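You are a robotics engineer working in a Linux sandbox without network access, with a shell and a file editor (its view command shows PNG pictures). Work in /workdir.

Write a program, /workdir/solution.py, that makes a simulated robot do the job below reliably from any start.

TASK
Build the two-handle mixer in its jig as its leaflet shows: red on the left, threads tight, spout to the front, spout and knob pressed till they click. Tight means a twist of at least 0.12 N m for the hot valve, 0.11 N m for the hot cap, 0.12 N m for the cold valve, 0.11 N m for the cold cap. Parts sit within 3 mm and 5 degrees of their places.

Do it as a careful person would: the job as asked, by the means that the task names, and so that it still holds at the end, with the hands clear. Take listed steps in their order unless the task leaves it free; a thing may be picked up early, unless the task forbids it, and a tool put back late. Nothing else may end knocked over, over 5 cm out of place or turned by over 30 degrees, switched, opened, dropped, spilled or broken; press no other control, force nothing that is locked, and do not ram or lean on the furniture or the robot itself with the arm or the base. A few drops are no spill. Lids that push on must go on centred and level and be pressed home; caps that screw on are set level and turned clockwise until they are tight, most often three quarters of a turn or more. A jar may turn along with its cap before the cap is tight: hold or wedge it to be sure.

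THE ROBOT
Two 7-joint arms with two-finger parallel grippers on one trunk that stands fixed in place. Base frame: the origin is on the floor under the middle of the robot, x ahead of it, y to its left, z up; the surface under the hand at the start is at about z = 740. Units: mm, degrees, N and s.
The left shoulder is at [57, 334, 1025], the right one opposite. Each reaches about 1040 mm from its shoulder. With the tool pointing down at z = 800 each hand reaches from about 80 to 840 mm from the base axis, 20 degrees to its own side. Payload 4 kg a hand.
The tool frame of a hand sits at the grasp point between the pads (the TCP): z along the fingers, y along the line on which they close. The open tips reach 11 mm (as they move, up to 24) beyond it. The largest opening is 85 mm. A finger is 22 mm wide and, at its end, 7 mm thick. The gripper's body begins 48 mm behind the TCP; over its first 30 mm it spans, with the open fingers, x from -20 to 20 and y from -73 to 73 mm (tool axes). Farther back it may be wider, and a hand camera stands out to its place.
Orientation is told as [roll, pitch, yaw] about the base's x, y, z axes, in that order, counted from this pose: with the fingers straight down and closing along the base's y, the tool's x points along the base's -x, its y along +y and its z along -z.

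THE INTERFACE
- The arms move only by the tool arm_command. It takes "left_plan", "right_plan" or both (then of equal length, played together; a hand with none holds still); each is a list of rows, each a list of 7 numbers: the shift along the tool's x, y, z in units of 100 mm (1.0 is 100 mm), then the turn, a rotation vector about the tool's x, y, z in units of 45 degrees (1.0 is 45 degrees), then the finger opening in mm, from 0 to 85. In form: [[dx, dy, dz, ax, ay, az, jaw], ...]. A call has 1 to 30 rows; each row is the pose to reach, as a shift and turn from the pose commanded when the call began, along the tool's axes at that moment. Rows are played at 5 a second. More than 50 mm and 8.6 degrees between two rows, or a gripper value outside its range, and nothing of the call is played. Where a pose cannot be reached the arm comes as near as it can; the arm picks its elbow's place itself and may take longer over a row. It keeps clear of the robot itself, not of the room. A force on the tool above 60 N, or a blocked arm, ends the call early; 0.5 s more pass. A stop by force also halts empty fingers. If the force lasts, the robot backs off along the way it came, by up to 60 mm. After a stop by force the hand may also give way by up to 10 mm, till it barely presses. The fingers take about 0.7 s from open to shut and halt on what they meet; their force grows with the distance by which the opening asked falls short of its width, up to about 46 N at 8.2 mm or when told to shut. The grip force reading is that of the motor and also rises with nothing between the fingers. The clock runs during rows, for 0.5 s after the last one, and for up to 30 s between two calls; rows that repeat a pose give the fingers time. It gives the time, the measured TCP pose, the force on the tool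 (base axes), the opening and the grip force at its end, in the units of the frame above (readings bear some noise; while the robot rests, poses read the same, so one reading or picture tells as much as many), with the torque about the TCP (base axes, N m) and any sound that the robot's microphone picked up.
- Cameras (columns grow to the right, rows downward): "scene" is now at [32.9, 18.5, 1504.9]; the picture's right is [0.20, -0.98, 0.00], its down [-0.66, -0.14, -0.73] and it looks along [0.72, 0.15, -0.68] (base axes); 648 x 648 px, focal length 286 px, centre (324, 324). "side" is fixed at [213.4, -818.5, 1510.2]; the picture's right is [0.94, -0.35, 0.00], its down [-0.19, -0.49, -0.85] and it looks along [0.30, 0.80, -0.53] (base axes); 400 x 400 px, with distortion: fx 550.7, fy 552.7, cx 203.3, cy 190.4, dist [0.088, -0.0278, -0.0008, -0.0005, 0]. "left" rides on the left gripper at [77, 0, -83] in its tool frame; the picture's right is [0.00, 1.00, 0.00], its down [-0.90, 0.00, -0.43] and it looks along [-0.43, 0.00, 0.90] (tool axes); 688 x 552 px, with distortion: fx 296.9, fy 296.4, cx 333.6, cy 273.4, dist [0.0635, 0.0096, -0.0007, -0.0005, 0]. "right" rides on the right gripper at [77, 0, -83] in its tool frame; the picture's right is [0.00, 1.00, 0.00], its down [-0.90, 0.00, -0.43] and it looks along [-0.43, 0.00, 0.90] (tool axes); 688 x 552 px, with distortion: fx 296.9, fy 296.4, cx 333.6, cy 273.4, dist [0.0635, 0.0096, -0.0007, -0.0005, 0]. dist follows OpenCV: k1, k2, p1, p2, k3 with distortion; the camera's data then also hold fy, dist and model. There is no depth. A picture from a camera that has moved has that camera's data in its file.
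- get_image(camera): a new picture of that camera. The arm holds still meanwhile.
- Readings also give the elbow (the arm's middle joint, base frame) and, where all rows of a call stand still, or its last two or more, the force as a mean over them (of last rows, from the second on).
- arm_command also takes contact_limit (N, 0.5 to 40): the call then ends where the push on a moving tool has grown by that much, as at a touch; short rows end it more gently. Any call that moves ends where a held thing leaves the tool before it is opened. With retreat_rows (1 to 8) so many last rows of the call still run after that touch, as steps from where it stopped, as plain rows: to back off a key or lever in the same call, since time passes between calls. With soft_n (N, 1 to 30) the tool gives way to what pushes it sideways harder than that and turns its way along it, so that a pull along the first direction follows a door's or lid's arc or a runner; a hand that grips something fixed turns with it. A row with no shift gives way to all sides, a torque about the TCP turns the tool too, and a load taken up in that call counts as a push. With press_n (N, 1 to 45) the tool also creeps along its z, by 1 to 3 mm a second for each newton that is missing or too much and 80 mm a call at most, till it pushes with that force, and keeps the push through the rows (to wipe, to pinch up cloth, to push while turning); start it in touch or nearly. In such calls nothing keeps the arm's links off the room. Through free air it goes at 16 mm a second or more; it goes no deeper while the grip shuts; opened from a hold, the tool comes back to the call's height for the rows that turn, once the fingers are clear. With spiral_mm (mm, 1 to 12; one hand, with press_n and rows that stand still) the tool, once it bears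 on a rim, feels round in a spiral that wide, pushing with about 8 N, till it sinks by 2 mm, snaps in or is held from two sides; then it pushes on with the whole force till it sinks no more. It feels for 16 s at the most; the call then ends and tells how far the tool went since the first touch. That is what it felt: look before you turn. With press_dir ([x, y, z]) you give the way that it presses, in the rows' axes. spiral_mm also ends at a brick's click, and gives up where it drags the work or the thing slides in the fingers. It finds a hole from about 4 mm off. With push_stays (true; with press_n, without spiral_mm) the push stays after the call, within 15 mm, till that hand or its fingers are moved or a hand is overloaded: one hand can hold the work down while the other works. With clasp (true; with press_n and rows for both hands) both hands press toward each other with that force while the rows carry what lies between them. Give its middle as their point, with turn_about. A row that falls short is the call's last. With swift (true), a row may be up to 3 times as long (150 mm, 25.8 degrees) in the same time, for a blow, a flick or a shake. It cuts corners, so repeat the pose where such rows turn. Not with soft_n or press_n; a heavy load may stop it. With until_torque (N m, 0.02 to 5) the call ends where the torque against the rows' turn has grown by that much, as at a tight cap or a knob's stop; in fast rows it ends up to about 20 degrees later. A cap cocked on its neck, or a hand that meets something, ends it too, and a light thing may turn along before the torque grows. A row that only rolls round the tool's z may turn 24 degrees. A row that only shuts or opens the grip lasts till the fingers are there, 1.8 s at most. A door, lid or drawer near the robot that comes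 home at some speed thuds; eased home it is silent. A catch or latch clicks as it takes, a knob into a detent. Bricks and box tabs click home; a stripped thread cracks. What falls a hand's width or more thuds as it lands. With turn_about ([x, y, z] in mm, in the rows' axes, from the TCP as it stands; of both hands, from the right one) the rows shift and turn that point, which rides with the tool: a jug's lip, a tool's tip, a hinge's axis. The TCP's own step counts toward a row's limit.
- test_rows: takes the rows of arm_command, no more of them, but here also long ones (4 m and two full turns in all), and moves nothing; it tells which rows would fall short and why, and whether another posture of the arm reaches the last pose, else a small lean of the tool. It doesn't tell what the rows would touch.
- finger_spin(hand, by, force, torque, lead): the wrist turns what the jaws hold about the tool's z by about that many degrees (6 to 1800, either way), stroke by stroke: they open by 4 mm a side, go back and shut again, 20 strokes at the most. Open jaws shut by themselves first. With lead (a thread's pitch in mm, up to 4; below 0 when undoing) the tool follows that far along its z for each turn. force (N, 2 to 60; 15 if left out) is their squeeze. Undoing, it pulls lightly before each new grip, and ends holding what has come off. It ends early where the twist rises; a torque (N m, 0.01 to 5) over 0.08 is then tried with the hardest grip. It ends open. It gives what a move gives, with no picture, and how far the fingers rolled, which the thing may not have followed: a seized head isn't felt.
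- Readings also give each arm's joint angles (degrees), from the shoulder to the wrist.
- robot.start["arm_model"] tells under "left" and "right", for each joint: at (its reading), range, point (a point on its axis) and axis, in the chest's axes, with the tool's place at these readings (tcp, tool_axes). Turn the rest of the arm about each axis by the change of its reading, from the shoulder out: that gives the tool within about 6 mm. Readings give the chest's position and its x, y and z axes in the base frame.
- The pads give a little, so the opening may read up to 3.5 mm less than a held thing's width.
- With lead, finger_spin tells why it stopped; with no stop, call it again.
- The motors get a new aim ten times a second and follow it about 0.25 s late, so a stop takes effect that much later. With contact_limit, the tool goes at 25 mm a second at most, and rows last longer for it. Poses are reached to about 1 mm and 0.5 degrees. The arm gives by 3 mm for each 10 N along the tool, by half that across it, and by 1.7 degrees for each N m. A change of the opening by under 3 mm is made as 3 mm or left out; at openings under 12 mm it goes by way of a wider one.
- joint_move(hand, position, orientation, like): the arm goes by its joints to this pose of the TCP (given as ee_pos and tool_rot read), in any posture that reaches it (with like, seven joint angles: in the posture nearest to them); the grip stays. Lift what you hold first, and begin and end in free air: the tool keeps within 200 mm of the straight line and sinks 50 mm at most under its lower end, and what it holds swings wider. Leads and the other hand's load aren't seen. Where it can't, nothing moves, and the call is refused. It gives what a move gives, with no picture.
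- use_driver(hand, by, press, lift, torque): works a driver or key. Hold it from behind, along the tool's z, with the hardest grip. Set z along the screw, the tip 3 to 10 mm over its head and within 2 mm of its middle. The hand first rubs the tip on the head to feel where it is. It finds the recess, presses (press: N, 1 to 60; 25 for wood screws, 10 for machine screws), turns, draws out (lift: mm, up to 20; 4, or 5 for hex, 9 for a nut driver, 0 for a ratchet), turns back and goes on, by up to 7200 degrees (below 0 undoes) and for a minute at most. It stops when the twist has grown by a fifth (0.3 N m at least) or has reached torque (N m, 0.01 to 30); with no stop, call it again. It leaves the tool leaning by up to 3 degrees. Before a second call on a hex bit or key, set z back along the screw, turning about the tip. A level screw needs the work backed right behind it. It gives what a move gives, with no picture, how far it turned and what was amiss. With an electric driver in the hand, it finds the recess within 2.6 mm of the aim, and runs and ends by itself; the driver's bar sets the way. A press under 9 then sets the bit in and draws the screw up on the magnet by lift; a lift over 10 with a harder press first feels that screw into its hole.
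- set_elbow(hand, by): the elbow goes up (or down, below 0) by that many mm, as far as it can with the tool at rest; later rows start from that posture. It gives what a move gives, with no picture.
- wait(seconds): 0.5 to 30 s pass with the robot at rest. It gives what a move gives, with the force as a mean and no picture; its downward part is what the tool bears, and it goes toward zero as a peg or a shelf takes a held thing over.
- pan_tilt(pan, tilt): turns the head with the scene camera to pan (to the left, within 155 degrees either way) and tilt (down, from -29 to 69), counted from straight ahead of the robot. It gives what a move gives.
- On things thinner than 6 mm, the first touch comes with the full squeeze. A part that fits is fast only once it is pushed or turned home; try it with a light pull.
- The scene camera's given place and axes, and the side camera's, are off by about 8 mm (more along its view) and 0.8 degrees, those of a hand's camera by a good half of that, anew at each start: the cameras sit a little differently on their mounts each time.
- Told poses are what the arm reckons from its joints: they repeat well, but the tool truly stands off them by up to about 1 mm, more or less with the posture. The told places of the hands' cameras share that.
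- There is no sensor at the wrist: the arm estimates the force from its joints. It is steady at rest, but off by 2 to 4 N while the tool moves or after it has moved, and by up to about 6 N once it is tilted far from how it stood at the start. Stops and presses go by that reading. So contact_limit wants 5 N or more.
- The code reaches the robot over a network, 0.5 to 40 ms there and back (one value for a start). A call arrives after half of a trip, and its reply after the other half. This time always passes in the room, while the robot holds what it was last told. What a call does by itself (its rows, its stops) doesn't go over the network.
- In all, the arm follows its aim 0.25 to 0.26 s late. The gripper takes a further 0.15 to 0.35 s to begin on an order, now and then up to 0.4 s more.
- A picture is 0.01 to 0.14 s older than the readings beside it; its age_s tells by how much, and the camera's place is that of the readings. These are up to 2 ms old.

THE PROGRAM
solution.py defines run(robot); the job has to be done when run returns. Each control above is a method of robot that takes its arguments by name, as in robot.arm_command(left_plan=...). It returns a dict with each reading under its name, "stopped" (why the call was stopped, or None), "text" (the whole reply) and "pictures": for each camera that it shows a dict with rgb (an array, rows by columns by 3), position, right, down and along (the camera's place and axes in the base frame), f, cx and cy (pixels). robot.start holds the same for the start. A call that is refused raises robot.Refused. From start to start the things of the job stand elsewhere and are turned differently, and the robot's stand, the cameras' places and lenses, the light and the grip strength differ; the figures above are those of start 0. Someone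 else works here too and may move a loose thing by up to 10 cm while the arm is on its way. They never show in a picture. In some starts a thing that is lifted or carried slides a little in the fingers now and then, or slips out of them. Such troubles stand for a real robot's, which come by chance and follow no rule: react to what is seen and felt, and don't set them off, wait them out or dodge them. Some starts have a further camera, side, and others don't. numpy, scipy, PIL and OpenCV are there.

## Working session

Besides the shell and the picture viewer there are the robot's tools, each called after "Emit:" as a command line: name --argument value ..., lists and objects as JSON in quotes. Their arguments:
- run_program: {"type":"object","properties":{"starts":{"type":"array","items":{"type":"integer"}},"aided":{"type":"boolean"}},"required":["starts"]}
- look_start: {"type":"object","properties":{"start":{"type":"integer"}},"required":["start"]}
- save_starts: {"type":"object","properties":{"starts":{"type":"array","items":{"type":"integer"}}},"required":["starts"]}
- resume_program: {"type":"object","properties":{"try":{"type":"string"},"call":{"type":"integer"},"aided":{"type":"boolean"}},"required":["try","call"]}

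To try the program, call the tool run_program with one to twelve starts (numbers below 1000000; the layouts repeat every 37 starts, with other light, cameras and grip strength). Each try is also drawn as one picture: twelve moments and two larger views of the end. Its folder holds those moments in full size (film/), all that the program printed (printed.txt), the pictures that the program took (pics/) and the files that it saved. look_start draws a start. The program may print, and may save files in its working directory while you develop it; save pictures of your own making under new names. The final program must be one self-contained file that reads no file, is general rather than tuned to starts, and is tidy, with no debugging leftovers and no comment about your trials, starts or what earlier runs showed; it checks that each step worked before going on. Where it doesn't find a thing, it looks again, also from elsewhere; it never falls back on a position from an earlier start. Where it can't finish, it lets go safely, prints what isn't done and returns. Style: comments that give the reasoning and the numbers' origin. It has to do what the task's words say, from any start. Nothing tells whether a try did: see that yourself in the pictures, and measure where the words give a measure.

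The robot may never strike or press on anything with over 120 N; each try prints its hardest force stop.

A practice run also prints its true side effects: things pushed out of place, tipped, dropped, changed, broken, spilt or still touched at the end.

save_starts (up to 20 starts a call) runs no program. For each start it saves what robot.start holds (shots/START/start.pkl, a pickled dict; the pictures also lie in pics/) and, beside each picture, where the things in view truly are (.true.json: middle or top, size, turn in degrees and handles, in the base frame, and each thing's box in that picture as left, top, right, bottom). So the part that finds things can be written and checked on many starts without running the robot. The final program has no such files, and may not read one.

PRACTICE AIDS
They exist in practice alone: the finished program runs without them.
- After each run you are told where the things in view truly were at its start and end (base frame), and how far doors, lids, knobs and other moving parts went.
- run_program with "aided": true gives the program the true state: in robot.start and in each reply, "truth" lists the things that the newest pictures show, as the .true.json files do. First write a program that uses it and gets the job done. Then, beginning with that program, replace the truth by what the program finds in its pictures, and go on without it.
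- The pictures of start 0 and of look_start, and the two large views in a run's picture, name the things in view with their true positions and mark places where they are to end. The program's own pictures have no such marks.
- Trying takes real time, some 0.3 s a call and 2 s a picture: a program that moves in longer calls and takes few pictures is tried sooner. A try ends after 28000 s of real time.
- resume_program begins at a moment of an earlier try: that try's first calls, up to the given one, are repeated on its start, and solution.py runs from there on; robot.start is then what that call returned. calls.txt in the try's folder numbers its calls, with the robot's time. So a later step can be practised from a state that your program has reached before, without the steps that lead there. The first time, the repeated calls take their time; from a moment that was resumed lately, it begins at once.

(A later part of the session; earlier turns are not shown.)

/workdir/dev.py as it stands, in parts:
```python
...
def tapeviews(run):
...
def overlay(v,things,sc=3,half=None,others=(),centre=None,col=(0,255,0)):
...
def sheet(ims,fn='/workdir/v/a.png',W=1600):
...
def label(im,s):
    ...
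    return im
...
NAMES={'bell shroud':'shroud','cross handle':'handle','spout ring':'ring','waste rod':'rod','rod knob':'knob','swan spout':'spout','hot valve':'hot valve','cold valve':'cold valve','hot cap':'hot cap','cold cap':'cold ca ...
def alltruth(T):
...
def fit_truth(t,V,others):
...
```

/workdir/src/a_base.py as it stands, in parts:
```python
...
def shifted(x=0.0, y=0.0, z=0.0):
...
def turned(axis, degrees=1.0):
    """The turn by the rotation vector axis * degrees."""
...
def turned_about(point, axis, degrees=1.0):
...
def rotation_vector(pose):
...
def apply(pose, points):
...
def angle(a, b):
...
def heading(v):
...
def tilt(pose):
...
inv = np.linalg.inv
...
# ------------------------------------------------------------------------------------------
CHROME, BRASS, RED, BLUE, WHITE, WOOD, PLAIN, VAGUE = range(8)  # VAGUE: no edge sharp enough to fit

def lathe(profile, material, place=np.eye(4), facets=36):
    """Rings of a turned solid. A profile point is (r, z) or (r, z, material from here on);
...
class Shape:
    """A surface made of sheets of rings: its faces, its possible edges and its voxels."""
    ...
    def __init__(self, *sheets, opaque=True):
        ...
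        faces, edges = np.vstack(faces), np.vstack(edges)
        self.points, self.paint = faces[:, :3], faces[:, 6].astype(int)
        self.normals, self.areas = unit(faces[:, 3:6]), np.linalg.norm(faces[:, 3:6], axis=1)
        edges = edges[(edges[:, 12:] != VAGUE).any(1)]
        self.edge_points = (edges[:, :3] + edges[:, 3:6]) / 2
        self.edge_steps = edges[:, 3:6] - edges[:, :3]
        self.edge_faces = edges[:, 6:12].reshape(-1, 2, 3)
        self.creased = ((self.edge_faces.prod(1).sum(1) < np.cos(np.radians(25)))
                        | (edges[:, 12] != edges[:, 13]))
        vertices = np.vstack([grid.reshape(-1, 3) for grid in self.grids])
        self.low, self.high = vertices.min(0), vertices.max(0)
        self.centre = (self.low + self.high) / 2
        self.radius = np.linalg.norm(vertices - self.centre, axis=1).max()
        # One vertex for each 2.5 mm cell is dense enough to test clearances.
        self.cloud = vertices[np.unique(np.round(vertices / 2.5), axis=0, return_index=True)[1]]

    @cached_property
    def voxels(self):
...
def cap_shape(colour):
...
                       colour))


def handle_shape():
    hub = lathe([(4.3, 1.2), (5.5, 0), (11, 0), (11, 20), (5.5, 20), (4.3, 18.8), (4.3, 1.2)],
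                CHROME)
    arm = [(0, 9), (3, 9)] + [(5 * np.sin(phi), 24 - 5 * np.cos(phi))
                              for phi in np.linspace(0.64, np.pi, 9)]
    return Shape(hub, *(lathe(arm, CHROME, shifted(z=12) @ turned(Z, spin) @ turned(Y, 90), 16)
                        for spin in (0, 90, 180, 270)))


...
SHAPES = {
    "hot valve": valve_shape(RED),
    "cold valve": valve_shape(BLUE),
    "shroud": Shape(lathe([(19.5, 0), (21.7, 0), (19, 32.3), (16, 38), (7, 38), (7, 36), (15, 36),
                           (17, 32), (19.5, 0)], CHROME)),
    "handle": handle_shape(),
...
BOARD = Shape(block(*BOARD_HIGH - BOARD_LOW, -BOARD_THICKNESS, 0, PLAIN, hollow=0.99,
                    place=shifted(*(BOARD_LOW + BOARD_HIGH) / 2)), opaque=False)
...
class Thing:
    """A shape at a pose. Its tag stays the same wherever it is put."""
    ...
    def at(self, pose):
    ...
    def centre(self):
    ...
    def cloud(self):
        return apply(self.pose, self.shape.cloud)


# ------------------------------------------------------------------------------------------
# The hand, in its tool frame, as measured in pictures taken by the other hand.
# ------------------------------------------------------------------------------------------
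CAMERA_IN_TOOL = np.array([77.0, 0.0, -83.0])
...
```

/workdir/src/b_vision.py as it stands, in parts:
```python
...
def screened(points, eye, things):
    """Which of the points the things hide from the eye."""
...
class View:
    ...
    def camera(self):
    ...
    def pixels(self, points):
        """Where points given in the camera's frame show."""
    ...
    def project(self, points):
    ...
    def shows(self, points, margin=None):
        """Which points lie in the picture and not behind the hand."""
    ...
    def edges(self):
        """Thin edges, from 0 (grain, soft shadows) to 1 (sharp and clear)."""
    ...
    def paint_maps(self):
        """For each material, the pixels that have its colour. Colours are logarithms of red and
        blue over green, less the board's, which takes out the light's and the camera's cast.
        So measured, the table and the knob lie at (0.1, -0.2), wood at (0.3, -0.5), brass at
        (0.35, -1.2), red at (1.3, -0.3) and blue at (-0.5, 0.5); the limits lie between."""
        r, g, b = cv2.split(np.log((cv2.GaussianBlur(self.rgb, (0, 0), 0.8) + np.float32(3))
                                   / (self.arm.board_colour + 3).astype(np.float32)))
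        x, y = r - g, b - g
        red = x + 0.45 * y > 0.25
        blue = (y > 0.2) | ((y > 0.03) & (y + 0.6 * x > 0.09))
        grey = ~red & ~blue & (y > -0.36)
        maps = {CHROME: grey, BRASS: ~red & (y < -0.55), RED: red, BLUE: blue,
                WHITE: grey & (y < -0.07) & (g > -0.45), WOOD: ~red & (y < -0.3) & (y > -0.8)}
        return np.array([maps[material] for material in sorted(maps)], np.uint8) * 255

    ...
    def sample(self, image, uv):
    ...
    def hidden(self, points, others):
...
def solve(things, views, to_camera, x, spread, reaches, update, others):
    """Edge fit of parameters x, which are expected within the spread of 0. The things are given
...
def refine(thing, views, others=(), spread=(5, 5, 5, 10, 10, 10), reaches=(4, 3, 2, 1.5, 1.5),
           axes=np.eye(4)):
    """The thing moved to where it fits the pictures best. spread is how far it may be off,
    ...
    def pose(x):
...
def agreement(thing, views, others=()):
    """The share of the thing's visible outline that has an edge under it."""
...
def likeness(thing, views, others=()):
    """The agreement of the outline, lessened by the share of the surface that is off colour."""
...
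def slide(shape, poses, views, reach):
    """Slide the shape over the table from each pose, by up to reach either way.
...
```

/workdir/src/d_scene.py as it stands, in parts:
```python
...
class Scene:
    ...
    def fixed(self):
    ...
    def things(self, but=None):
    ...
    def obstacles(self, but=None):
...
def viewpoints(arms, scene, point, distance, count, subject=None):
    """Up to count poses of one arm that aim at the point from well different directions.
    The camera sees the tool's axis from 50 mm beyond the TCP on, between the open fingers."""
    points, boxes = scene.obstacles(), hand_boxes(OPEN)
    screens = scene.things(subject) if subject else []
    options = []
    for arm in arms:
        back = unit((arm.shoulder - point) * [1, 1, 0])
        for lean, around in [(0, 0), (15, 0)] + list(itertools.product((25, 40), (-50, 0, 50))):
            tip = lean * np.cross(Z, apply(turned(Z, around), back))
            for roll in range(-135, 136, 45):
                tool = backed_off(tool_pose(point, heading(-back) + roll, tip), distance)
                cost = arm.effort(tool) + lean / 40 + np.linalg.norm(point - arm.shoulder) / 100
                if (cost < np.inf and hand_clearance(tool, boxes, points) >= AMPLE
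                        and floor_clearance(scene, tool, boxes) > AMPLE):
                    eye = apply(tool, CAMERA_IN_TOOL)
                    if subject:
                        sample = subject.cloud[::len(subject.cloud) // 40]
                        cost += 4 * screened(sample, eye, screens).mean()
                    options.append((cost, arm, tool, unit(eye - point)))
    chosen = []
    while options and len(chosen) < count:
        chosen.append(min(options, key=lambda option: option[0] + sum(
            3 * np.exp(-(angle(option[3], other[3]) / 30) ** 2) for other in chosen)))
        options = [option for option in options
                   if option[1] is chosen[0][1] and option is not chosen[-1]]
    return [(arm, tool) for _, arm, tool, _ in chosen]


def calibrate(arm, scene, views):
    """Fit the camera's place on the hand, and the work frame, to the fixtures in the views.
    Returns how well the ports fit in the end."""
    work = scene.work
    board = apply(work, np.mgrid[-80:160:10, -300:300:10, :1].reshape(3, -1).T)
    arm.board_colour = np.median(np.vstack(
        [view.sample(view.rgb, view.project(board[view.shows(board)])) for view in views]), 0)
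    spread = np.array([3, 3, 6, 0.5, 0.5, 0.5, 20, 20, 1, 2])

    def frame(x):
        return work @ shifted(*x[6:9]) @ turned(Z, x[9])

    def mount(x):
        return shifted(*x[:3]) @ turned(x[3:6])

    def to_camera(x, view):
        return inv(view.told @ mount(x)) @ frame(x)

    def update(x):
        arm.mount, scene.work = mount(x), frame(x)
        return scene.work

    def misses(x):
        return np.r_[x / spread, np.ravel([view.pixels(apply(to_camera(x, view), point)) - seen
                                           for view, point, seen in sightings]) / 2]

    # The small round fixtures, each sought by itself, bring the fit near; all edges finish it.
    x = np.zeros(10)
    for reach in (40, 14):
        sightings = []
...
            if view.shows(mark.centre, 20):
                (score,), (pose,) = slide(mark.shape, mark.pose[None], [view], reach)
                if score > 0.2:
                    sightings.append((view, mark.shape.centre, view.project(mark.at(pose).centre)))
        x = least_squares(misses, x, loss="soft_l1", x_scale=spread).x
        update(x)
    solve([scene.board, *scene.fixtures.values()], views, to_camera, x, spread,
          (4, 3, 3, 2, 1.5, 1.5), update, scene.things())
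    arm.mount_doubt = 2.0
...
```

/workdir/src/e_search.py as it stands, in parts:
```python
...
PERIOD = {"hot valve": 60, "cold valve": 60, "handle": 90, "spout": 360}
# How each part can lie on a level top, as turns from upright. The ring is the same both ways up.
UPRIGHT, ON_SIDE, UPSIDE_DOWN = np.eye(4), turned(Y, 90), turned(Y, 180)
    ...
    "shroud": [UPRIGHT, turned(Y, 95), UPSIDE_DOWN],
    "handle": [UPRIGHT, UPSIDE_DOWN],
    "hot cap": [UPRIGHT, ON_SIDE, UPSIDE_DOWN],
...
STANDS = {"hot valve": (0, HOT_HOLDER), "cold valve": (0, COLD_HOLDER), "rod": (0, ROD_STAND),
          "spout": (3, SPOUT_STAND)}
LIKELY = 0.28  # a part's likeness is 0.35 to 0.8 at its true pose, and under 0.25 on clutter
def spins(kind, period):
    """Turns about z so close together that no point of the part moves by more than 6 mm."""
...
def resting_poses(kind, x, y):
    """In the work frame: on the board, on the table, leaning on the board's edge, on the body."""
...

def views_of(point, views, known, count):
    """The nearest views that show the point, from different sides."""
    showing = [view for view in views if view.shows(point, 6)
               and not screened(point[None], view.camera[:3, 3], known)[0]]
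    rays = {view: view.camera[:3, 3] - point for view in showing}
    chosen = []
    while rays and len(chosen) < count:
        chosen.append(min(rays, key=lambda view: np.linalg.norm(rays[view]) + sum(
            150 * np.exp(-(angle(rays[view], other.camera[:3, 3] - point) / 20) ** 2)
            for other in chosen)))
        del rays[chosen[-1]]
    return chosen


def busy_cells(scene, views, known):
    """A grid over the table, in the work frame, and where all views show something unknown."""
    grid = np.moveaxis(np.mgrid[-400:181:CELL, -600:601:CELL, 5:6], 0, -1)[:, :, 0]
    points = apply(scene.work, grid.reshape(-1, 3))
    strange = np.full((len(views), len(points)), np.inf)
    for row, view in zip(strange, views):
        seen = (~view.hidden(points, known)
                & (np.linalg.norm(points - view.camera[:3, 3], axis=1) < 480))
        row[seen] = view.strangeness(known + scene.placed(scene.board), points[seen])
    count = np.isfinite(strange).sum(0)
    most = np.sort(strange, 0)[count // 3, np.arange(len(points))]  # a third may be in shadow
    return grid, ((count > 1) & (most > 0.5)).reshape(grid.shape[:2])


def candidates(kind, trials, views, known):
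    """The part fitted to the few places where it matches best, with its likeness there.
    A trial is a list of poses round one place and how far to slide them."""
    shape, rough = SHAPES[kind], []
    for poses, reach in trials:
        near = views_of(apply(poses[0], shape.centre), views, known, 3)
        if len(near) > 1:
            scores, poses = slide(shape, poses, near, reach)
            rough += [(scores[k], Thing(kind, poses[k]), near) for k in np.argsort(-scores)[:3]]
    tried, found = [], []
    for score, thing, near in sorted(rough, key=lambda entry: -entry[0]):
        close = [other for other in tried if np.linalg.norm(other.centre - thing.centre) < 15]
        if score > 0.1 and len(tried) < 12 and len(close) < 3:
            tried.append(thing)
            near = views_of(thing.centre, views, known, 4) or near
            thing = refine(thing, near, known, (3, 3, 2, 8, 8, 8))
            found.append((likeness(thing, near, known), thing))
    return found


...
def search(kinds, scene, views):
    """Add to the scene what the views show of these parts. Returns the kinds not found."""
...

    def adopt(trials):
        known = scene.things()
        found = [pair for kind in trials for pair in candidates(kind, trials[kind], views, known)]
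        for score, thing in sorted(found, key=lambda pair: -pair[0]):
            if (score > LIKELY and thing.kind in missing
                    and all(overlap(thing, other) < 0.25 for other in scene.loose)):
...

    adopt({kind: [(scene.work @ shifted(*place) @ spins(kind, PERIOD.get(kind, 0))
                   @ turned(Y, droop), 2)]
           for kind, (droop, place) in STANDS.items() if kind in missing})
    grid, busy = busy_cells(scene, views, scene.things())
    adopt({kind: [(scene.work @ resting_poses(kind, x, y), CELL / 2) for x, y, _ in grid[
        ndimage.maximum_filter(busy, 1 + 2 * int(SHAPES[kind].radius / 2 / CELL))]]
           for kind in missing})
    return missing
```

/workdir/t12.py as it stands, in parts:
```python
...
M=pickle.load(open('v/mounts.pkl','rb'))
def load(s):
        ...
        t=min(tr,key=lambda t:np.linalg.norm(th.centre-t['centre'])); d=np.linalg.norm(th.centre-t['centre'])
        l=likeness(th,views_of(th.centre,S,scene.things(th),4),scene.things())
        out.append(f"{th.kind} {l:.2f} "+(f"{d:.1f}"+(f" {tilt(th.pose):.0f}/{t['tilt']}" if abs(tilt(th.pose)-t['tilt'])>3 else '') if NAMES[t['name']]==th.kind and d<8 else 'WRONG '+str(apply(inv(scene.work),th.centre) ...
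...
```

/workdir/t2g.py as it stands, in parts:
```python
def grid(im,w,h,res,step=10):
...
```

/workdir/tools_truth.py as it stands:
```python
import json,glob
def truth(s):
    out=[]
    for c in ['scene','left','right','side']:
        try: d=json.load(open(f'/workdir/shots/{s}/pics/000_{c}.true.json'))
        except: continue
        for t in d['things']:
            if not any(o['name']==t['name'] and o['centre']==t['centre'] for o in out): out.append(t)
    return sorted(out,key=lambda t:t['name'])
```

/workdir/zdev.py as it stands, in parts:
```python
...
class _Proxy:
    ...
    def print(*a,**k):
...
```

View /workdir/v/a.png

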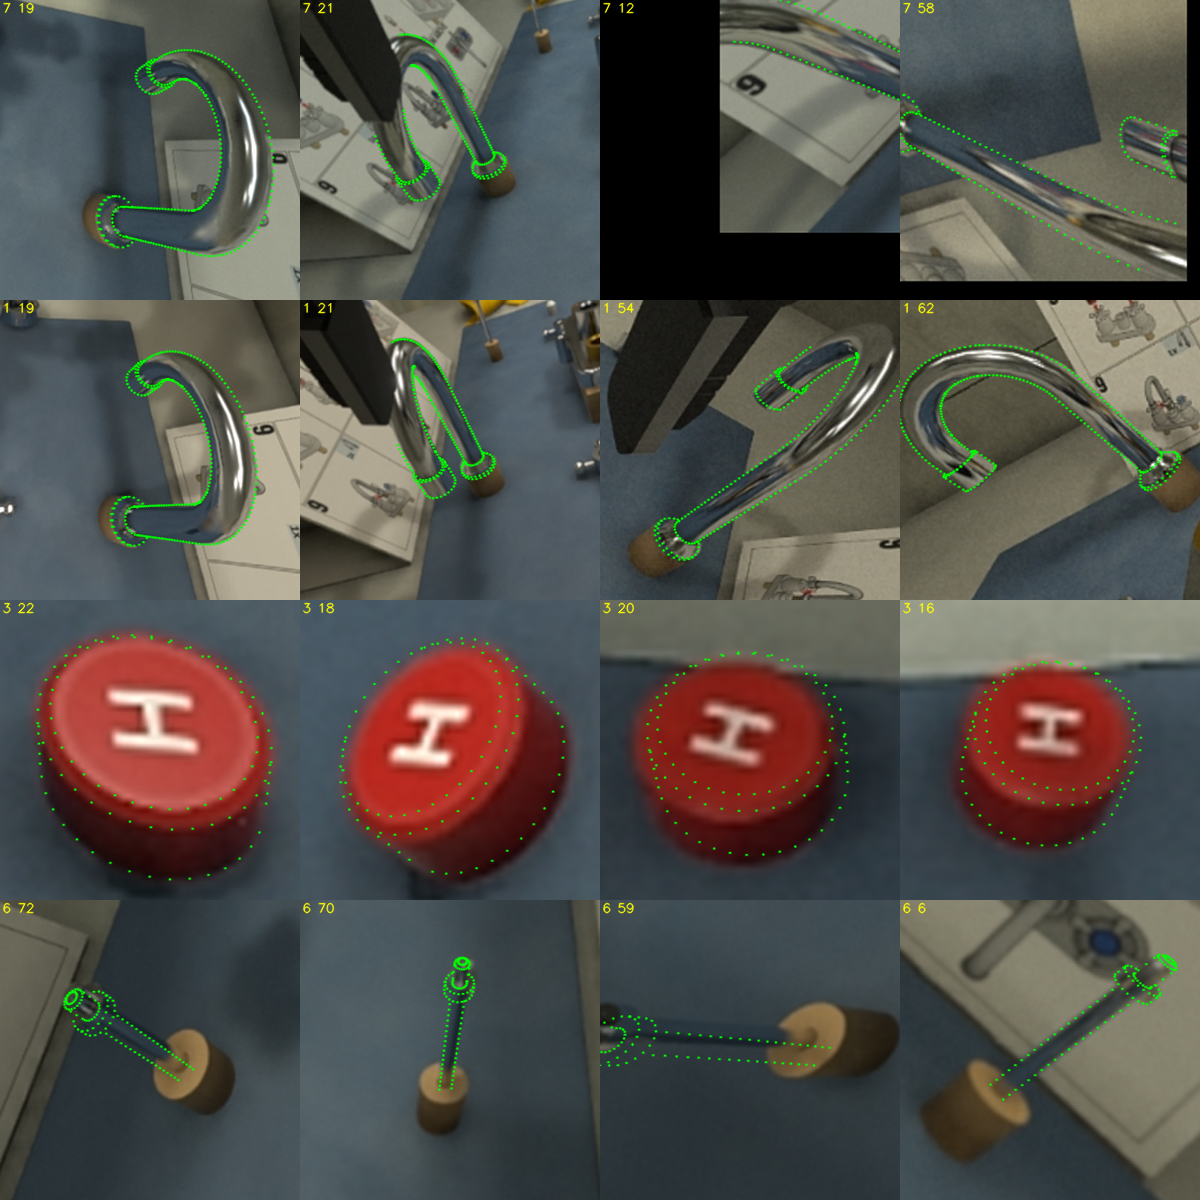

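```bash
cd /workdir; python - <<'E'
s=open('src/d_scene.py').read()
old=s[s.index("def calibrate("):]
new='''def calibrate(arm, scene, views):
    """Fit the camera's place on the hand, its focal length and the work frame to the fixtures
    in the views. Returns how well the holders fit in the end."""
    work = scene.work
    board = apply(work, np.mgrid[-80:160:10, -300:300:10, :1].reshape(3, -1).T)
    arm.board_colour = np.median(np.vstack(
        [view.sample(view.rgb, view.project(board[view.shows(board)])) for view in views]), 0)
    spread = np.array([3, 3, 6, 0.5, 0.5, 0.5, 0.5, 20, 20, 1, 2])

    def frame(x):
        return work @ shifted(*x[7:10]) @ turned(Z, x[10])

    def mount(x):
        return shifted(*x[:3]) @ turned(x[3:6]) @ np.diag([1, 1, 1 + x[6] / 100, 1])

    def to_camera(x, view):
        return inv(view.told @ mount(x)) @ frame(x)

    def update(x):
        arm.mount, scene.work = mount(x), frame(x)
        return scene.work

    def misses(x):
        return np.r_[x / spread, np.ravel([view.pixels(apply(to_camera(x, view), point)) - seen
                                           for view, point, seen in sightings]) / 2]

    # The small round fixtures, each sought by itself, bring the fit near; all edges finish it.
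    x = np.zeros(len(spread))
    for reach in (40, 14):
        sightings = []
        for view, mark in itertools.product(views, scene.fixed[:6]):
            if view.shows(mark.centre, 20):
                (score,), (pose,) = slide(mark.shape, mark.pose[None], [view], reach)
                if score > 0.2:
                    sightings.append((view, mark.shape.centre, view.project(mark.at(pose).centre)))
        x = least_squares(misses, x, loss="soft_l1", x_scale=spread).x
        update(x)
    solve([scene.board, *scene.fixtures.values()], views, to_camera, x, spread,
          (4, 3, 3, 2, 1.5, 1.5), update, scene.things())
    arm.mount_doubt = 2.0
    return min(agreement(port, views, scene.fixed) for port in scene.fixed[:2])
'''
s=s.replace(old,new)
open('src/d_scene.py','w').write(s)
E
cat > t6.py <<'E'
exec(open('dev.py').read())
from tools_truth import truth
out={}
for s in (1,3,5,6,7,11,13,25,26):
    T,arms,V=tapeviews(f'018_start{s}')
    hub=np.r_[np.array([t for t in truth(s) if t['name']=='cold valve'][0]['centre'][:2])+[65,140],750]
    for (n,arm),k in zip(arms.items(),(11,9)):
        scene=Scene(shifted(*hub+[20,-22,0])@turned(Z,2))
        t0=time.time(); vs=[v for v in V if v.arm is arm][:k]
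        ag=calibrate(arm,scene,vs)
        print(s,n[0],'work',scene.work[:3,3]-hub,round(heading(scene.work[:3,0]),2),'mount',arm.mount[:3,3],rotation_vector(arm.mount),round(100*np.linalg.norm(arm.mount[:3,2])-100,2),round(ag,2),round(agreement(Thing('b',scene.work,BOARD),vs),2),round(time.time()-t0,1))
        out[s,n]=arm.mount; out[s,n,'work']=scene.work
pickle.dump(out,open('v/mounts.pkl','wb'))
E
export OMP_NUM_THREADS=1 OPENBLAS_NUM_THREADS=1; python t6.py
```

```text
1 l work [-0.35  0.99 -1.06] 0.02 mount [-3.91 -1.78 -3.97] [-0.32  0.24 -0.57] -1.03 0.67 0.72 2.5
1 r work [-1.04 -0.34  0.16] 0.07 mount [-4.32  1.41  8.47] [-0.39 -0.16  0.49] -1.05 0.72 0.75 2.0
3 l work [ 0.66  0.54 -0.5 ] 0.11 mount [-3.64 -2.03 -1.54] [-0.49  0.28  0.64] -0.95 0.78 0.68 2.4
3 r work [-0.75  0.84 -0.09] 0.14 mount [-2.71  4.76 12.82] [ 0.06 -0.26 -0.63] -0.95 0.67 0.65 1.8
5 l work [ 0.5   0.42 -1.07] 0.1 mount [-4.49  1.07  4.69] [-0.48 -0.35 -0.06] -0.78 0.65 0.64 2.4
5 r work [-0.98  0.98  0.1 ] 0.07 mount [0.49 2.12 6.8 ] [0.33 0.01 0.17] -1.35 0.7 0.73 1.8
6 l work [ 0.41  0.38 -0.6 ] 0.12 mount [-3.91 -1.85 -0.31] [-0.21 -0.1  -0.02] -1.31 0.68 0.64 2.4
6 r work [-0.25 -0.83  0.36] -0.12 mount [-0.94  4.36 10.62] [-0.02  0.11  0.08] -0.7 0.64 0.72 1.9
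7 l work [ 0.36 -0.08 -1.32] 0.01 mount [-0.71 -2.22  6.48] [ 0.24 -0.1  -0.39] -0.7 0.61 0.75 2.4
7 r work [ 1.05 -0.78  0.22] 0.08 mount [-1.66 -1.06  0.76] [-0.04  0.23 -0.07] -0.67 0.61 0.77 2.0
11 l work [-0.16 -0.77 -0.64] -0.01 mount [-2.02 -2.16 -2.67] [ 0.59  0.1  -0.21] -0.62 0.69 0.75 2.5
11 r work [-0.06  0.61 -0.01] 0.03 mount [-0.8   0.27 -2.34] [ 0.2  0.1 -0.1] -0.76 0.7 0.73 1.9
13 l work [-1.21 -0.31 -0.51] -0.08 mount [ 0.66 -1.2  -3.92] [-0.17 -0.15 -0.06] -0.62 0.59 0.68 2.5
13 r work [ 0.2   0.05 -0.65] 0.12 mount [-1.5  -2.78  1.25] [0.14 0.13 0.09] -0.7 0.57 0.75 1.9
25 l work [-0.69  0.02 -0.54] 0.1 mount [  0.75   1.16 -12.74] [-0.12 -0.03  0.07] -1.13 0.62 0.63 2.4
25 r work [-0.01 -0.13 -2.34] 0.05 mount [3.39 0.4  9.16] [0.19 0.   0.12] -1.02 0.61 0.66 1.9
26 l work [-0.4   1.16 -0.47] 0.07 mount [-1.54  0.48  6.19] [-0.13  0.29  0.04] -1.18 0.69 0.65 2.4
26 r work [-0.03  1.07 -0.25] 0.13 mount [ 0.09 -2.75 -6.17] [-0.26 -0.19 -0.12] -0.75 0.69 0.73 1.9
```

```bash
cd /workdir; python - <<'E'
s=open('src/e_search.py').read()
old=s[s.index("def views_of("):s.index("def busy_cells")]
new='''def views_of(points, views, known, count):
    """The views that show most of the points, from near by and from different sides."""
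    middle, costs = points.mean(0), {}
    for view in views:
        if view.shows(points).mean() > 0.5:
            lost = view.hidden(points, known).mean()
            if lost < 0.5:
                costs[view] = np.linalg.norm(view.camera[:3, 3] - middle) + 600 * lost
    rays, chosen = {view: view.camera[:3, 3] - middle for view in costs}, []
    while costs and len(chosen) < count:
        chosen.append(min(costs, key=lambda view: costs[view] + sum(
            150 * np.exp(-(angle(rays[view], rays[other]) / 20) ** 2) for other in chosen)))
        del costs[chosen[-1]]
    return chosen


'''
s=s.replace(old,new)
s=s.replace("near = views_of(apply(poses[0], shape.centre), views, known, 3)","near = views_of(np.vstack([apply(pose, shape.sample[k::8]) for k, pose in enumerate(\n            poses[np.linspace(0, len(poses) - 1, 8).astype(int)])]), views, known, 3)")
s=s.replace("views_of(thing.centre, views, known, 4)","views_of(thing.sample, views, known, 4)")
s=s.replace('''            found.append((likeness(thing, near, known), thing))
''','''            found.append((likeness(thing, near, known), thing))
''')
s=s.replace("def candidates(kind, trials, views, known):","def candidates(kind, trials, views, scene):").replace("    shape, rough = SHAPES[kind], []\n","    shape, known, rough = SHAPES[kind], scene.things(), []\n")
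s=s.replace("            found.append((likeness(thing, near, known), thing))\n","            found.append((likeness(thing, near, known) * plausibility(thing, scene), thing))\n")
s=s.replace("def candidates(",'''def plausibility(thing, scene):
    """Parts neither float nor sink into the table, and more often stand upright than not."""
    cloud = thing.cloud
    floor = scene.floor(cloud, margin=-2)
    gap = (cloud[:, 2] - floor).min()
    if gap > 3:
        gap = min(gap, cKDTree(scene.obstacles(thing)).query(cloud)[0].min() - 1.5)
    return np.exp(-(gap / 6) ** 2) * (1.1 if tilt(thing.pose) < 50 else 1.0)


def candidates(''')
s=s.replace('''        known = scene.things()
        found = [pair for kind in trials for pair in candidates(kind, trials[kind], views, known)]''','''        found = [pair for kind in trials for pair in candidates(kind, trials[kind], views, scene)]''')
s=s.replace("def adopt(trials):","def adopt(trials, enough):").replace("score > LIKELY and","score > enough and").replace("STANDS.items() if kind in missing})","STANDS.items() if kind in missing}, 0.75 * LIKELY)").replace("           for kind in missing})","           for kind in missing}, LIKELY)")
open('src/e_search.py','w').write(s)
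s=open('src/a_base.py').read()
s=s.replace('''return_index=True)[1]]
''','''return_index=True)[1]]
        self.sample = self.cloud[np.linspace(0, len(self.cloud) - 1, 48).astype(int)]
''')
s=s.replace('''        return apply(self.pose, self.shape.cloud)
''','''        return apply(self.pose, self.shape.cloud)

    @property
    def sample(self):
        return apply(self.pose, self.shape.sample)
''')
open('src/a_base.py','w').write(s)
s=open('src/d_scene.py').read()
s=s.replace('''                        sample = subject.cloud[::len(subject.cloud) // 40]
                        cost += 4 * screened(sample, eye, screens).mean()''','''                        cost += 4 * screened(subject.sample, eye, screens).mean()''')
open('src/d_scene.py','w').write(s)
E
sed -i 's/views_of(th.centre,S/views_of(th.sample,S/' t12.py
export OMP_NUM_THREADS=1 OPENBLAS_NUM_THREADS=1; python t12.py 1,3,5,6 > v/o1.txt 2>&1 & python t12.py 7,11,13,25,26; wait; cat v/o1.txt
```

```text
7 22s [] spout 0.53 2.8, hot valve 0.47 0.4, cold valve 0.59 1.6, rod 0.37 2.2, hot cap 0.75 0.8, shroud 0.74 0.4, ring 0.72 0.7, shroud 0.74 1.9, cold cap 0.68 2.1, knob 0.60 2.6, handle 0.44 0.7, handle 0.32 0.9 5/0
11 25s [] cold valve 0.43 0.9, spout 0.55 1.4, rod 0.38 1.2, shroud 0.78 0.9, ring 0.74 0.5, shroud 0.69 1.1, hot cap 0.73 1.5, cold cap 0.62 1.1, knob 0.65 1.4, hot valve 0.53 0.9, handle 0.48 1.2, handle 0.40 0.6
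13 21s [] spout 0.50 2.3, cold valve 0.49 1.0, rod 0.37 2.3, shroud 0.76 1.1, ring 0.67 1.2, knob 0.68 1.2, hot cap 0.64 1.2, shroud 0.61 1.9, cold cap 0.50 1.4, hot valve 0.48 1.5, handle 0.42 1.1, handle 0.42 1.3
25 20s [] cold valve 0.55 1.0, spout 0.51 2.9, rod 0.33 2.0, shroud 0.69 1.9, cold cap 0.68 2.2, ring 0.59 1.2, hot cap 0.57 1.7, shroud 0.56 0.8, knob 0.56 1.9, handle 0.49 2.2 179/0, handle 0.43 2.0 3/0, hot valve 0.43 1.9
26 20s [] cold valve 0.59 1.4, spout 0.49 2.5, rod 0.43 1.8, shroud 0.81 1.1, knob 0.73 1.2, ring 0.68 1.5, cold cap 0.66 1.3, hot cap 0.63 1.6, shroud 0.64 2.2, hot valve 0.56 1.4, handle 0.51 1.3, handle 0.44 1.2
1 25s [] spout 0.53 2.0, cold valve 0.59 1.5, rod 0.37 1.5, hot cap 0.78 1.2, shroud 0.73 1.3, cold cap 0.76 1.9, shroud 0.75 1.8, knob 0.70 1.5, ring 0.64 1.2, hot valve 0.54 1.6, handle 0.43 1.2, handle 0.47 2.0
3 23s ['hot cap'] cold valve 0.61 1.4, spout 0.52 2.5, rod 0.39 1.8, ring 0.76 1.2, shroud 0.73 0.5, knob 0.68 1.5, shroud 0.63 1.2, cold cap 0.59 1.6, handle 0.46 0.7, hot valve 0.47 0.2, handle 0.40 1.1
5 21s [] cold valve 0.56 1.7, rod 0.33 1.1, spout 0.29 WRONG [115. 179.  83.], shroud 0.75 0.6, cold cap 0.72 2.0, ring 0.66 1.2, hot cap 0.64 1.3 31/37, shroud 0.74 1.5, knob 0.54 1.0, hot valve 0.51 1.0, handle 0.47 0.5, handle 0.44 0.9
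6 21s [] cold valve 0.53 2.7, spout 0.49 2.9, rod 0.31 1.3, cold cap 0.77 1.5 179/0, ring 0.67 0.9, hot cap 0.66 0.8, shroud 0.70 1.0, shroud 0.75 2.3, knob 0.67 2.2, handle 0.45 0.6, handle 0.49 2.3, hot valve 0.33 1.4
```

```bash
cd /workdir; python - <<'E'
s=open('src/a_base.py').read()
s=s.replace("CHROME, BRASS, RED, BLUE, WHITE, WOOD, PLAIN, VAGUE = range(8)  # VAGUE: no edge sharp enough to fit","""# PLAIN has no colour to go by; VAGUE has no edge sharp enough to fit either.
CHROME, BRASS, RED, BLUE, WHITE, WOOD, HOLE, LETTER, PLAIN, VAGUE = range(10)""")
s=s.replace("                        | (edges[:, 12] != edges[:, 13]))","                        | (edges[:, 12] != edges[:, 13]) & (edges[:, 13] != LETTER))")
s=s.replace('''    return Shape(lathe([(0, 10), (3.3, 10), (3.3, 0), (12, 0), (12, 13), (10.6, 15), (0, 15)],
                       colour))''','''    return Shape(lathe([(0, 0), (3.3, 0, colour), (12, 0), (12, 13), (10.6, 15), (4, 15, LETTER),
                        (0, 15)], HOLE))''')
open('src/a_base.py','w').write(s)
s=open('src/b_vision.py').read()
s=s.replace('''        maps = {CHROME: grey,''','''        # A cap's white letter is a thin stroke in which even the weakest channel is bright.
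        weakest = np.log(self.rgb.min(2) + np.float32(10))
        stroke = cv2.morphologyEx(weakest, cv2.MORPH_TOPHAT, np.ones((11, 11))) > 0.5
        letter = ndimage.maximum_filter(stroke, 9)
        maps = {HOLE: ~letter, LETTER: letter, CHROME: grey,''')
open('src/b_vision.py','w').write(s)
s=open('src/e_search.py').read()
s=s.replace('''    adopt({kind: [(scene.work @ shifted(*place) @ spins(kind, PERIOD.get(kind, 0))
                   @ turned(Y, droop), 2)]
           for kind, (droop, place) in STANDS.items() if kind in missing}, 0.75 * LIKELY)''','''    adopt({kind: [(scene.work @ shifted(*place) @ turned(Z, start) @ spins(kind, 30)
                   @ turned(Y, droop), 2) for start in range(0, PERIOD.get(kind, 30), 30)]
           for kind, (droop, place) in STANDS.items() if kind in missing}, 0.75 * LIKELY)''')
open('src/e_search.py','w').write(s)
E
cat > t13.py <<'E'
exec(open('t12.py').read().split("if __name__")[0])
T,scene,S=load(3); known=scene.things(); grid,busy=busy_cells(scene,S,known)
print(grid[busy][grid[busy][:,1]>280])
for x,y in((-40,320),(-20,320)):
    P=scene.work@resting_poses('hot cap',x,y); print([(round(a,2),apply(inv(scene.work),b.centre),tilt(b.pose)) for a,b in candidates('hot cap',[(P,10)],S,scene)])
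for s in (1,3,5,6,7,11,13,25,26):
    T,scene,S=load(s); _,arms,V=tapeviews(f'018_start{s}')
    for n,a in arms.items(): a.mount=M[s,n]; a.mount_doubt=2; a.board_colour=[v.arm for v in S if v.arm.name==n][0].board_colour
    out=[]
    for t in alltruth(T):
        if NAMES[t['name']] in('handle','hot cap','cold cap','knob'):
            th,vs=fit_truth(t,V,scene.fixed); vs=views_of(th.sample,V,scene.fixed,2)
            d=np.linalg.norm(vs[1].camera[:3,3]-th.centre)
            if d>210 and th.kind!='cold cap': continue
            r=[]
            for f in (np.eye(4),turned_about(th.shape.centre,Y,180)):
                g=refine(th.at(th.pose@f),vs,scene.fixed,(2,2,2,3,3,3)); r.append(f'{likeness(g,vs,scene.fixed):.2f}@{g.centre[2]-t["centre"][2]:.1f}')
            out.append(f'{th.kind} {"/".join(r)}')
    print(s,'; '.join(out))
E
python t13.py
```

```text
[[-40. 300.   5.]
 [-40. 340.   5.]
 [ 80. 300.   5.]
 [ 80. 320.   5.]
 [100. 300.   5.]
 [100. 320.   5.]
 [120. 300.   5.]
 [120. 320.   5.]
 [140. 300.   5.]]
[(0.9, array([-34.75, 320.35,   8.2 ]), 0.5275217564371774), (0.01, array([-35.57, 321.49,   3.42]), 57.96330876735023), (0.13, array([-35.87, 316.26,   5.08]), 25.360386346569552)]
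[(0.03, array([-30.96, 323.32,   3.74]), 97.11900493929012), (0.03, array([-31.22, 318.77,   3.41]), 94.36393705928425), (0.03, array([-30.87, 323.35,   3.67]), 96.68458420676089)]
1 handle 0.49@-0.2/0.49@-0.2; hot cap 0.80@0.3/0.38@-1.7; cold cap 0.87@1.7/0.38@-0.0; knob 0.75@1.4/0.64@-3.0
3 hot cap 0.87@0.4/0.40@-1.6; cold cap 0.80@1.6/0.41@-0.1; knob 0.81@1.2/0.73@-3.1
5 handle 0.52@-0.7/0.44@-0.5; handle 0.53@1.0/0.51@1.3; hot cap 0.71@-1.8/0.36@-3.0; cold cap 0.51@2.1/0.38@0.0; knob 0.65@2.0/0.32@2.9
6 handle 0.41@-0.0/0.43@0.2; handle 0.56@2.0/0.53@2.2; hot cap 0.59@0.1/0.27@-0.2; cold cap 0.79@2.1/0.47@0.5; knob 0.72@1.6/0.66@-2.9
7 handle 0.43@-1.0/0.44@-0.8; handle 0.49@2.0/0.46@2.0; hot cap 0.79@-0.4/0.36@-2.4; cold cap 0.90@2.1/0.38@0.3; knob 0.69@2.3/0.32@1.7
11 handle 0.53@0.2/0.49@0.4; hot cap 0.71@0.0/0.62@0.2; cold cap 0.91@1.0/0.40@-0.7; knob 0.80@1.5/0.44@1.4
13 handle 0.55@0.2/0.57@-0.2; hot cap 0.60@1.0/0.28@0.3; cold cap 0.87@1.0/0.38@-0.7; knob 0.72@0.7/0.63@-3.8
25 handle 0.44@-1.4/0.41@-1.1; handle 0.47@-3.1/0.48@-2.9; hot cap 0.76@0.2/0.36@-1.8; cold cap 0.85@-2.9/0.25@-2.7; knob 0.57@-2.4/0.34@-1.8
26 handle 0.43@-0.3/0.42@-0.1; hot cap 0.83@0.8/0.39@-1.3; cold cap 0.81@0.9/0.36@-0.7; knob 0.82@0.8/0.68@-3.6
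```

```bash
cd /workdir; cat > t14.py <<'E'
exec(open('t12.py').read().split("if __name__")[0])
C=[]
for s in (1,3,5,6,7,11,13,25,26):
    T,arms,V=tapeviews(f'018_start{s}'); scene=Scene(M[s,'left','work'])
    for n,a in arms.items(): a.mount=M[s,n]; a.mount_doubt=2
    for t in alltruth(T):
        if NAMES[t['name']]=='handle':
            th,vs=fit_truth(t,V,scene.fixed)
            for v in V:
                r=v.camera[:3,3]-th.centre; d=np.linalg.norm(r)
                if v.shows(th.sample).all() and not screened(th.sample,v.camera[:3,3],scene.fixed).any(): C.append((d/np.sin(np.radians(angle(r,Z)))**3,v,th,s,angle(r,Z),d))
C.sort(key=lambda c:c[0]); ims=[]
for _,v,th,s,a,d in C[:6]:
    g=refine(th,[v],(),(1,1,.3,1,1,3)); h=int(th.shape.radius*297/d*1.15)+6
    ims+=[label(overlay(v,[g],400,h),f'{s} {a:.0f} {d:.0f}'),overlay(v,[g.at(shifted(z=900)@g.pose)],400,h,centre=g.centre)]
sheet(ims)
E
python t14.py
```

```text
(no output)
```

View /workdir/v/a.png

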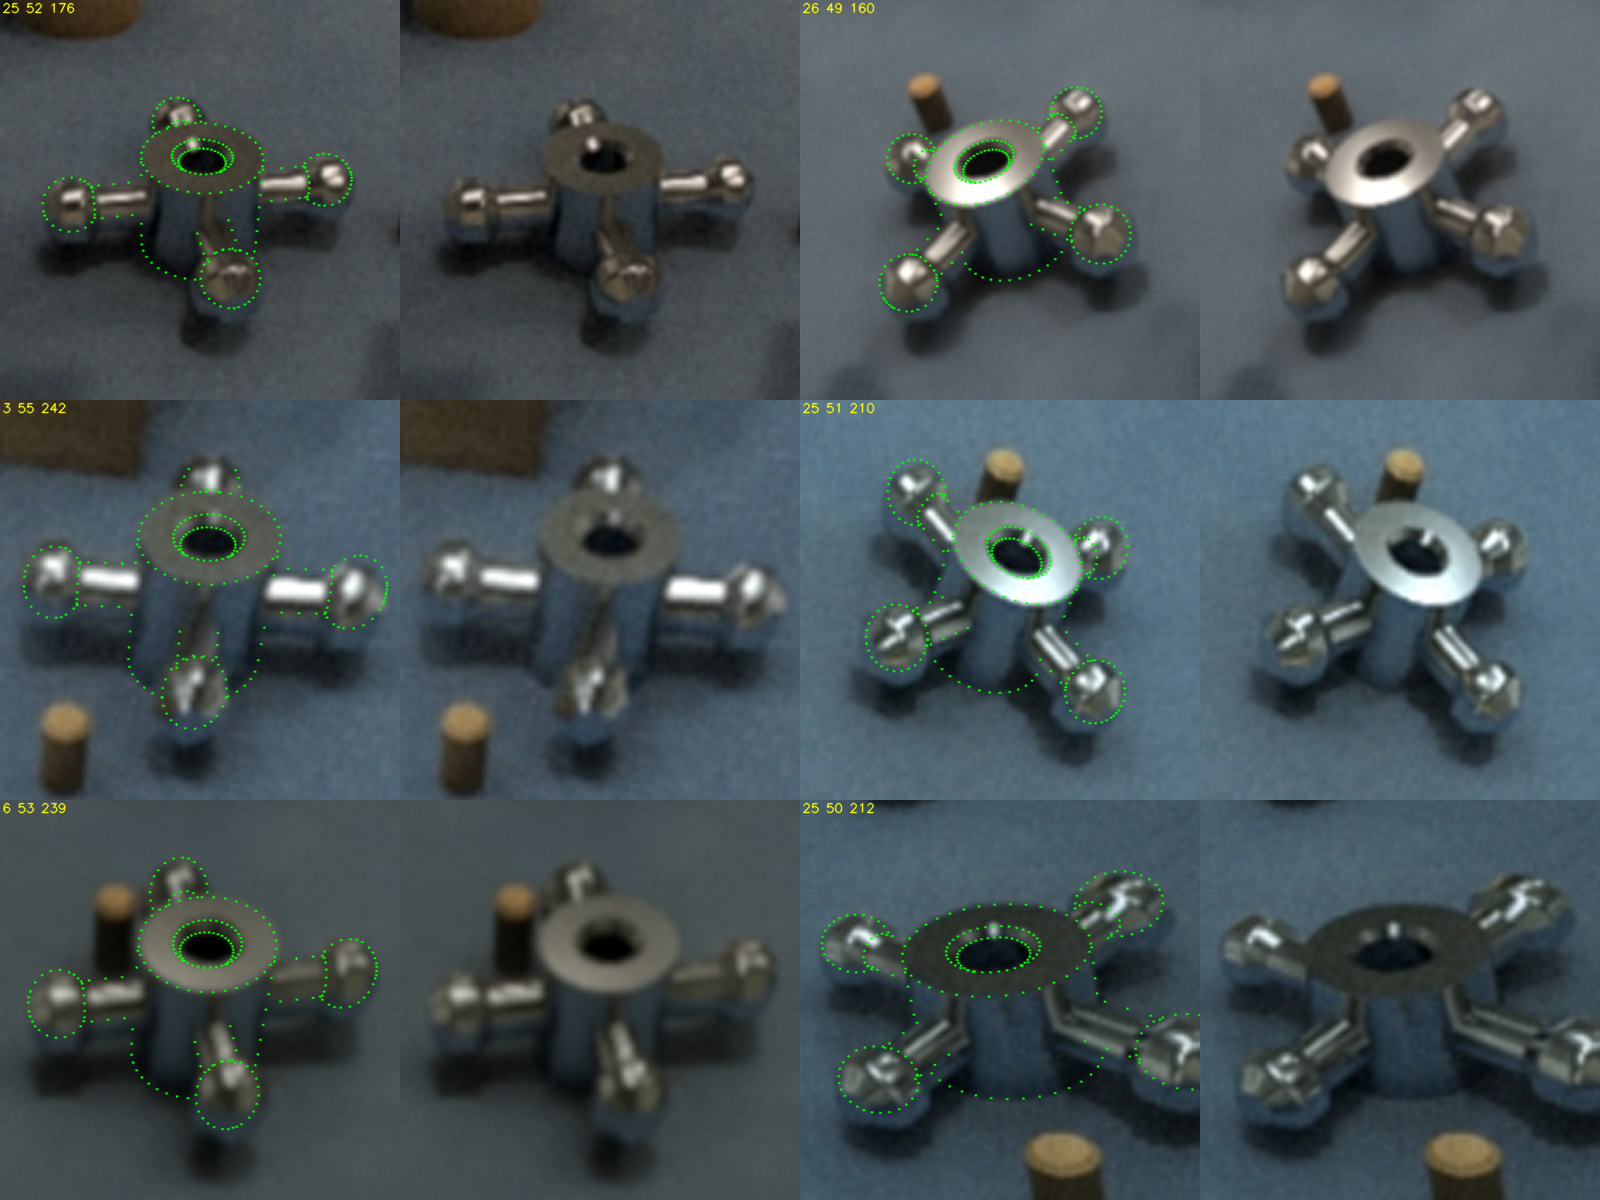

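```bash
cd /workdir; python - <<'E'
s=open('src/a_base.py').read()
s=s.replace("""    arm = [(0, 9), (3, 9)] + [(5 * np.sin(phi), 24 - 5 * np.cos(phi))
                              for phi in np.linspace(0.64, np.pi, 9)]""","""    arm = [(0, 9), (3.5, 9)] + [(5.5 * np.sin(phi), 23.5 - 5.5 * np.cos(phi))
                                for phi in np.linspace(0.69, np.pi, 9)]""").replace("shifted(z=12) @ turned(Z, spin)","shifted(z=10) @ turned(Z, spin)")
open('src/a_base.py','w').write(s)
s=open('src/e_search.py').read()
s=s.replace('"handle": [UPRIGHT, UPSIDE_DOWN],','"handle": [UPRIGHT],').replace("The ring is the same both ways up.","Ring and handles are the\n# same both ways up.").replace("(most > 0.5)","(most > 0.4)")
s=s.replace("    grid, busy = busy_cells(scene, views, scene.things())\n","    grid, busy = busy_cells(scene, views, scene.things())\n")
open('src/e_search.py','w').write(s)
E
cat > t15.py <<'E'
exec(open('dev.py').read())
from tools_truth import truth
src=open('src/d_scene.py').read(); src=src[src.index('def calibrate('):]
var={'base':src,'noboard':src.replace('[scene.board, *scene','[*scene'),'fixz':src.replace('20, 20, 1, 2]','20, 20, .01, 2]'),'nof':src.replace('0.5, 0.5, 0.5, 0.5,','0.5, 0.5, 0.5, 0.001,'),
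'fixz+noboard':src.replace('[scene.board, *scene','[*scene').replace('20, 20, 1, 2]','20, 20, .01, 2]'),
'close':src,'close+noboard':src.replace('[scene.board, *scene','[*scene')}
for name in sys.argv[1].split(','):
  exec(var[name]); E={'left':[],'right':[]}; W=[]
  for s in (1,3,5,6,7,11,13,25,26):
    T,arms,V=tapeviews(f'018_start{s}')
    hub=np.r_[np.array([t for t in truth(s) if t['name']=='cold valve'][0]['centre'][:2])+[65,140],750]
    for (n,arm),k in zip(arms.items(),(11,9)):
        scene=Scene(shifted(*hub+[5,-5,0])); vs=[v for v in V if v.arm is arm]
        calibrate(arm,scene,vs if 'close' in name else vs[:k]); W.append(np.r_[scene.work[:3,3]-hub,heading(scene.work[:3,0]),100*np.linalg.norm(arm.mount[:3,2])-100])
        for t in alltruth(T):
            kind=NAMES[t['name']]; c=np.array(t['centre'])
            cl=[v for v in vs[k:] if np.linalg.norm(apply(v.tool,(0,0,65))-c)<6]
            if len(cl)==2 and t['tilt']<3 and kind in('ring','shroud','hot cap','knob','handle'):
                c=c+(0,0,.5*(kind=='hot cap')); th=refine(Thing(kind,shifted(*c-SHAPES[kind].centre)@turned(Z,t['yaw'])),cl,(),(5,5,5,.1,.1,10)); E[n].append(th.centre-c)
  W=np.array(W); print(name,'work',W.mean(0),W.std(0),*[f'| {n} {len(e)} {np.mean(e,0)} {np.std(e,0)}' for n,e in E.items()],flush=True)
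E
export OMP_NUM_THREADS=1 OPENBLAS_NUM_THREADS=1; python t15.py base,noboard,fixz,close > v/o1.txt 2>&1 & python t15.py nof,fixz+noboard,close+noboard; wait; cat v/o1.txt
```

```text
nof work [-0.12  0.27 -0.81  0.05 -0.  ] [0.59 0.76 0.64 0.06 0.  ] | left 24 [-0.17  0.42 -0.42] [0.53 0.59 0.68] | right 5 [-0.15  0.3   0.39] [0.42 0.48 1.6 ]
fixz+noboard work [-0.16  0.27 -0.    0.02  0.01] [0.6  0.72 0.   0.05 0.21] | left 24 [-0.18  0.35  0.03] [0.47 0.55 0.6 ] | right 5 [-0.09  0.29  0.45] [0.38 0.48 0.16]
close+noboard work [-0.07  0.23 -0.23  0.02 -0.07] [0.59 0.71 0.6  0.06 0.27] | left 24 [-0.11  0.35 -0.33] [0.41 0.56 0.54] | right 5 [-0.08  0.29  0.53] [0.38 0.48 1.58]
base work [-0.15  0.24 -0.58  0.06 -0.91] [0.61 0.7  0.68 0.07 0.23] | left 24 [-0.19  0.37 -0.2 ] [0.55 0.56 0.6 ] | right 5 [-0.13  0.29  0.62] [0.42 0.48 1.25]
noboard work [-0.08  0.23 -0.29  0.03 -0.  ] [0.62 0.74 0.75 0.05 0.18] | left 24 [-0.08  0.34 -0.67] [0.47 0.56 0.66] | right 5 [-0.08  0.29  0.67] [0.38 0.47 1.86]
fixz work [-0.27  0.23 -0.    0.05 -0.97] [0.61 0.7  0.   0.07 0.24] | left 24 [-0.28  0.39  0.69] [0.59 0.55 0.61] | right 5 [-0.12  0.29  1.26] [0.42 0.48 0.19]
close work [-0.07  0.14 -1.11  0.05 -0.55] [0.59 0.66 0.77 0.06 0.42] | left 24 [-0.01  0.33 -1.09] [0.39 0.62 0.53] | right 5 [-0.15  0.29  1.44] [0.45 0.49 0.79]
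```

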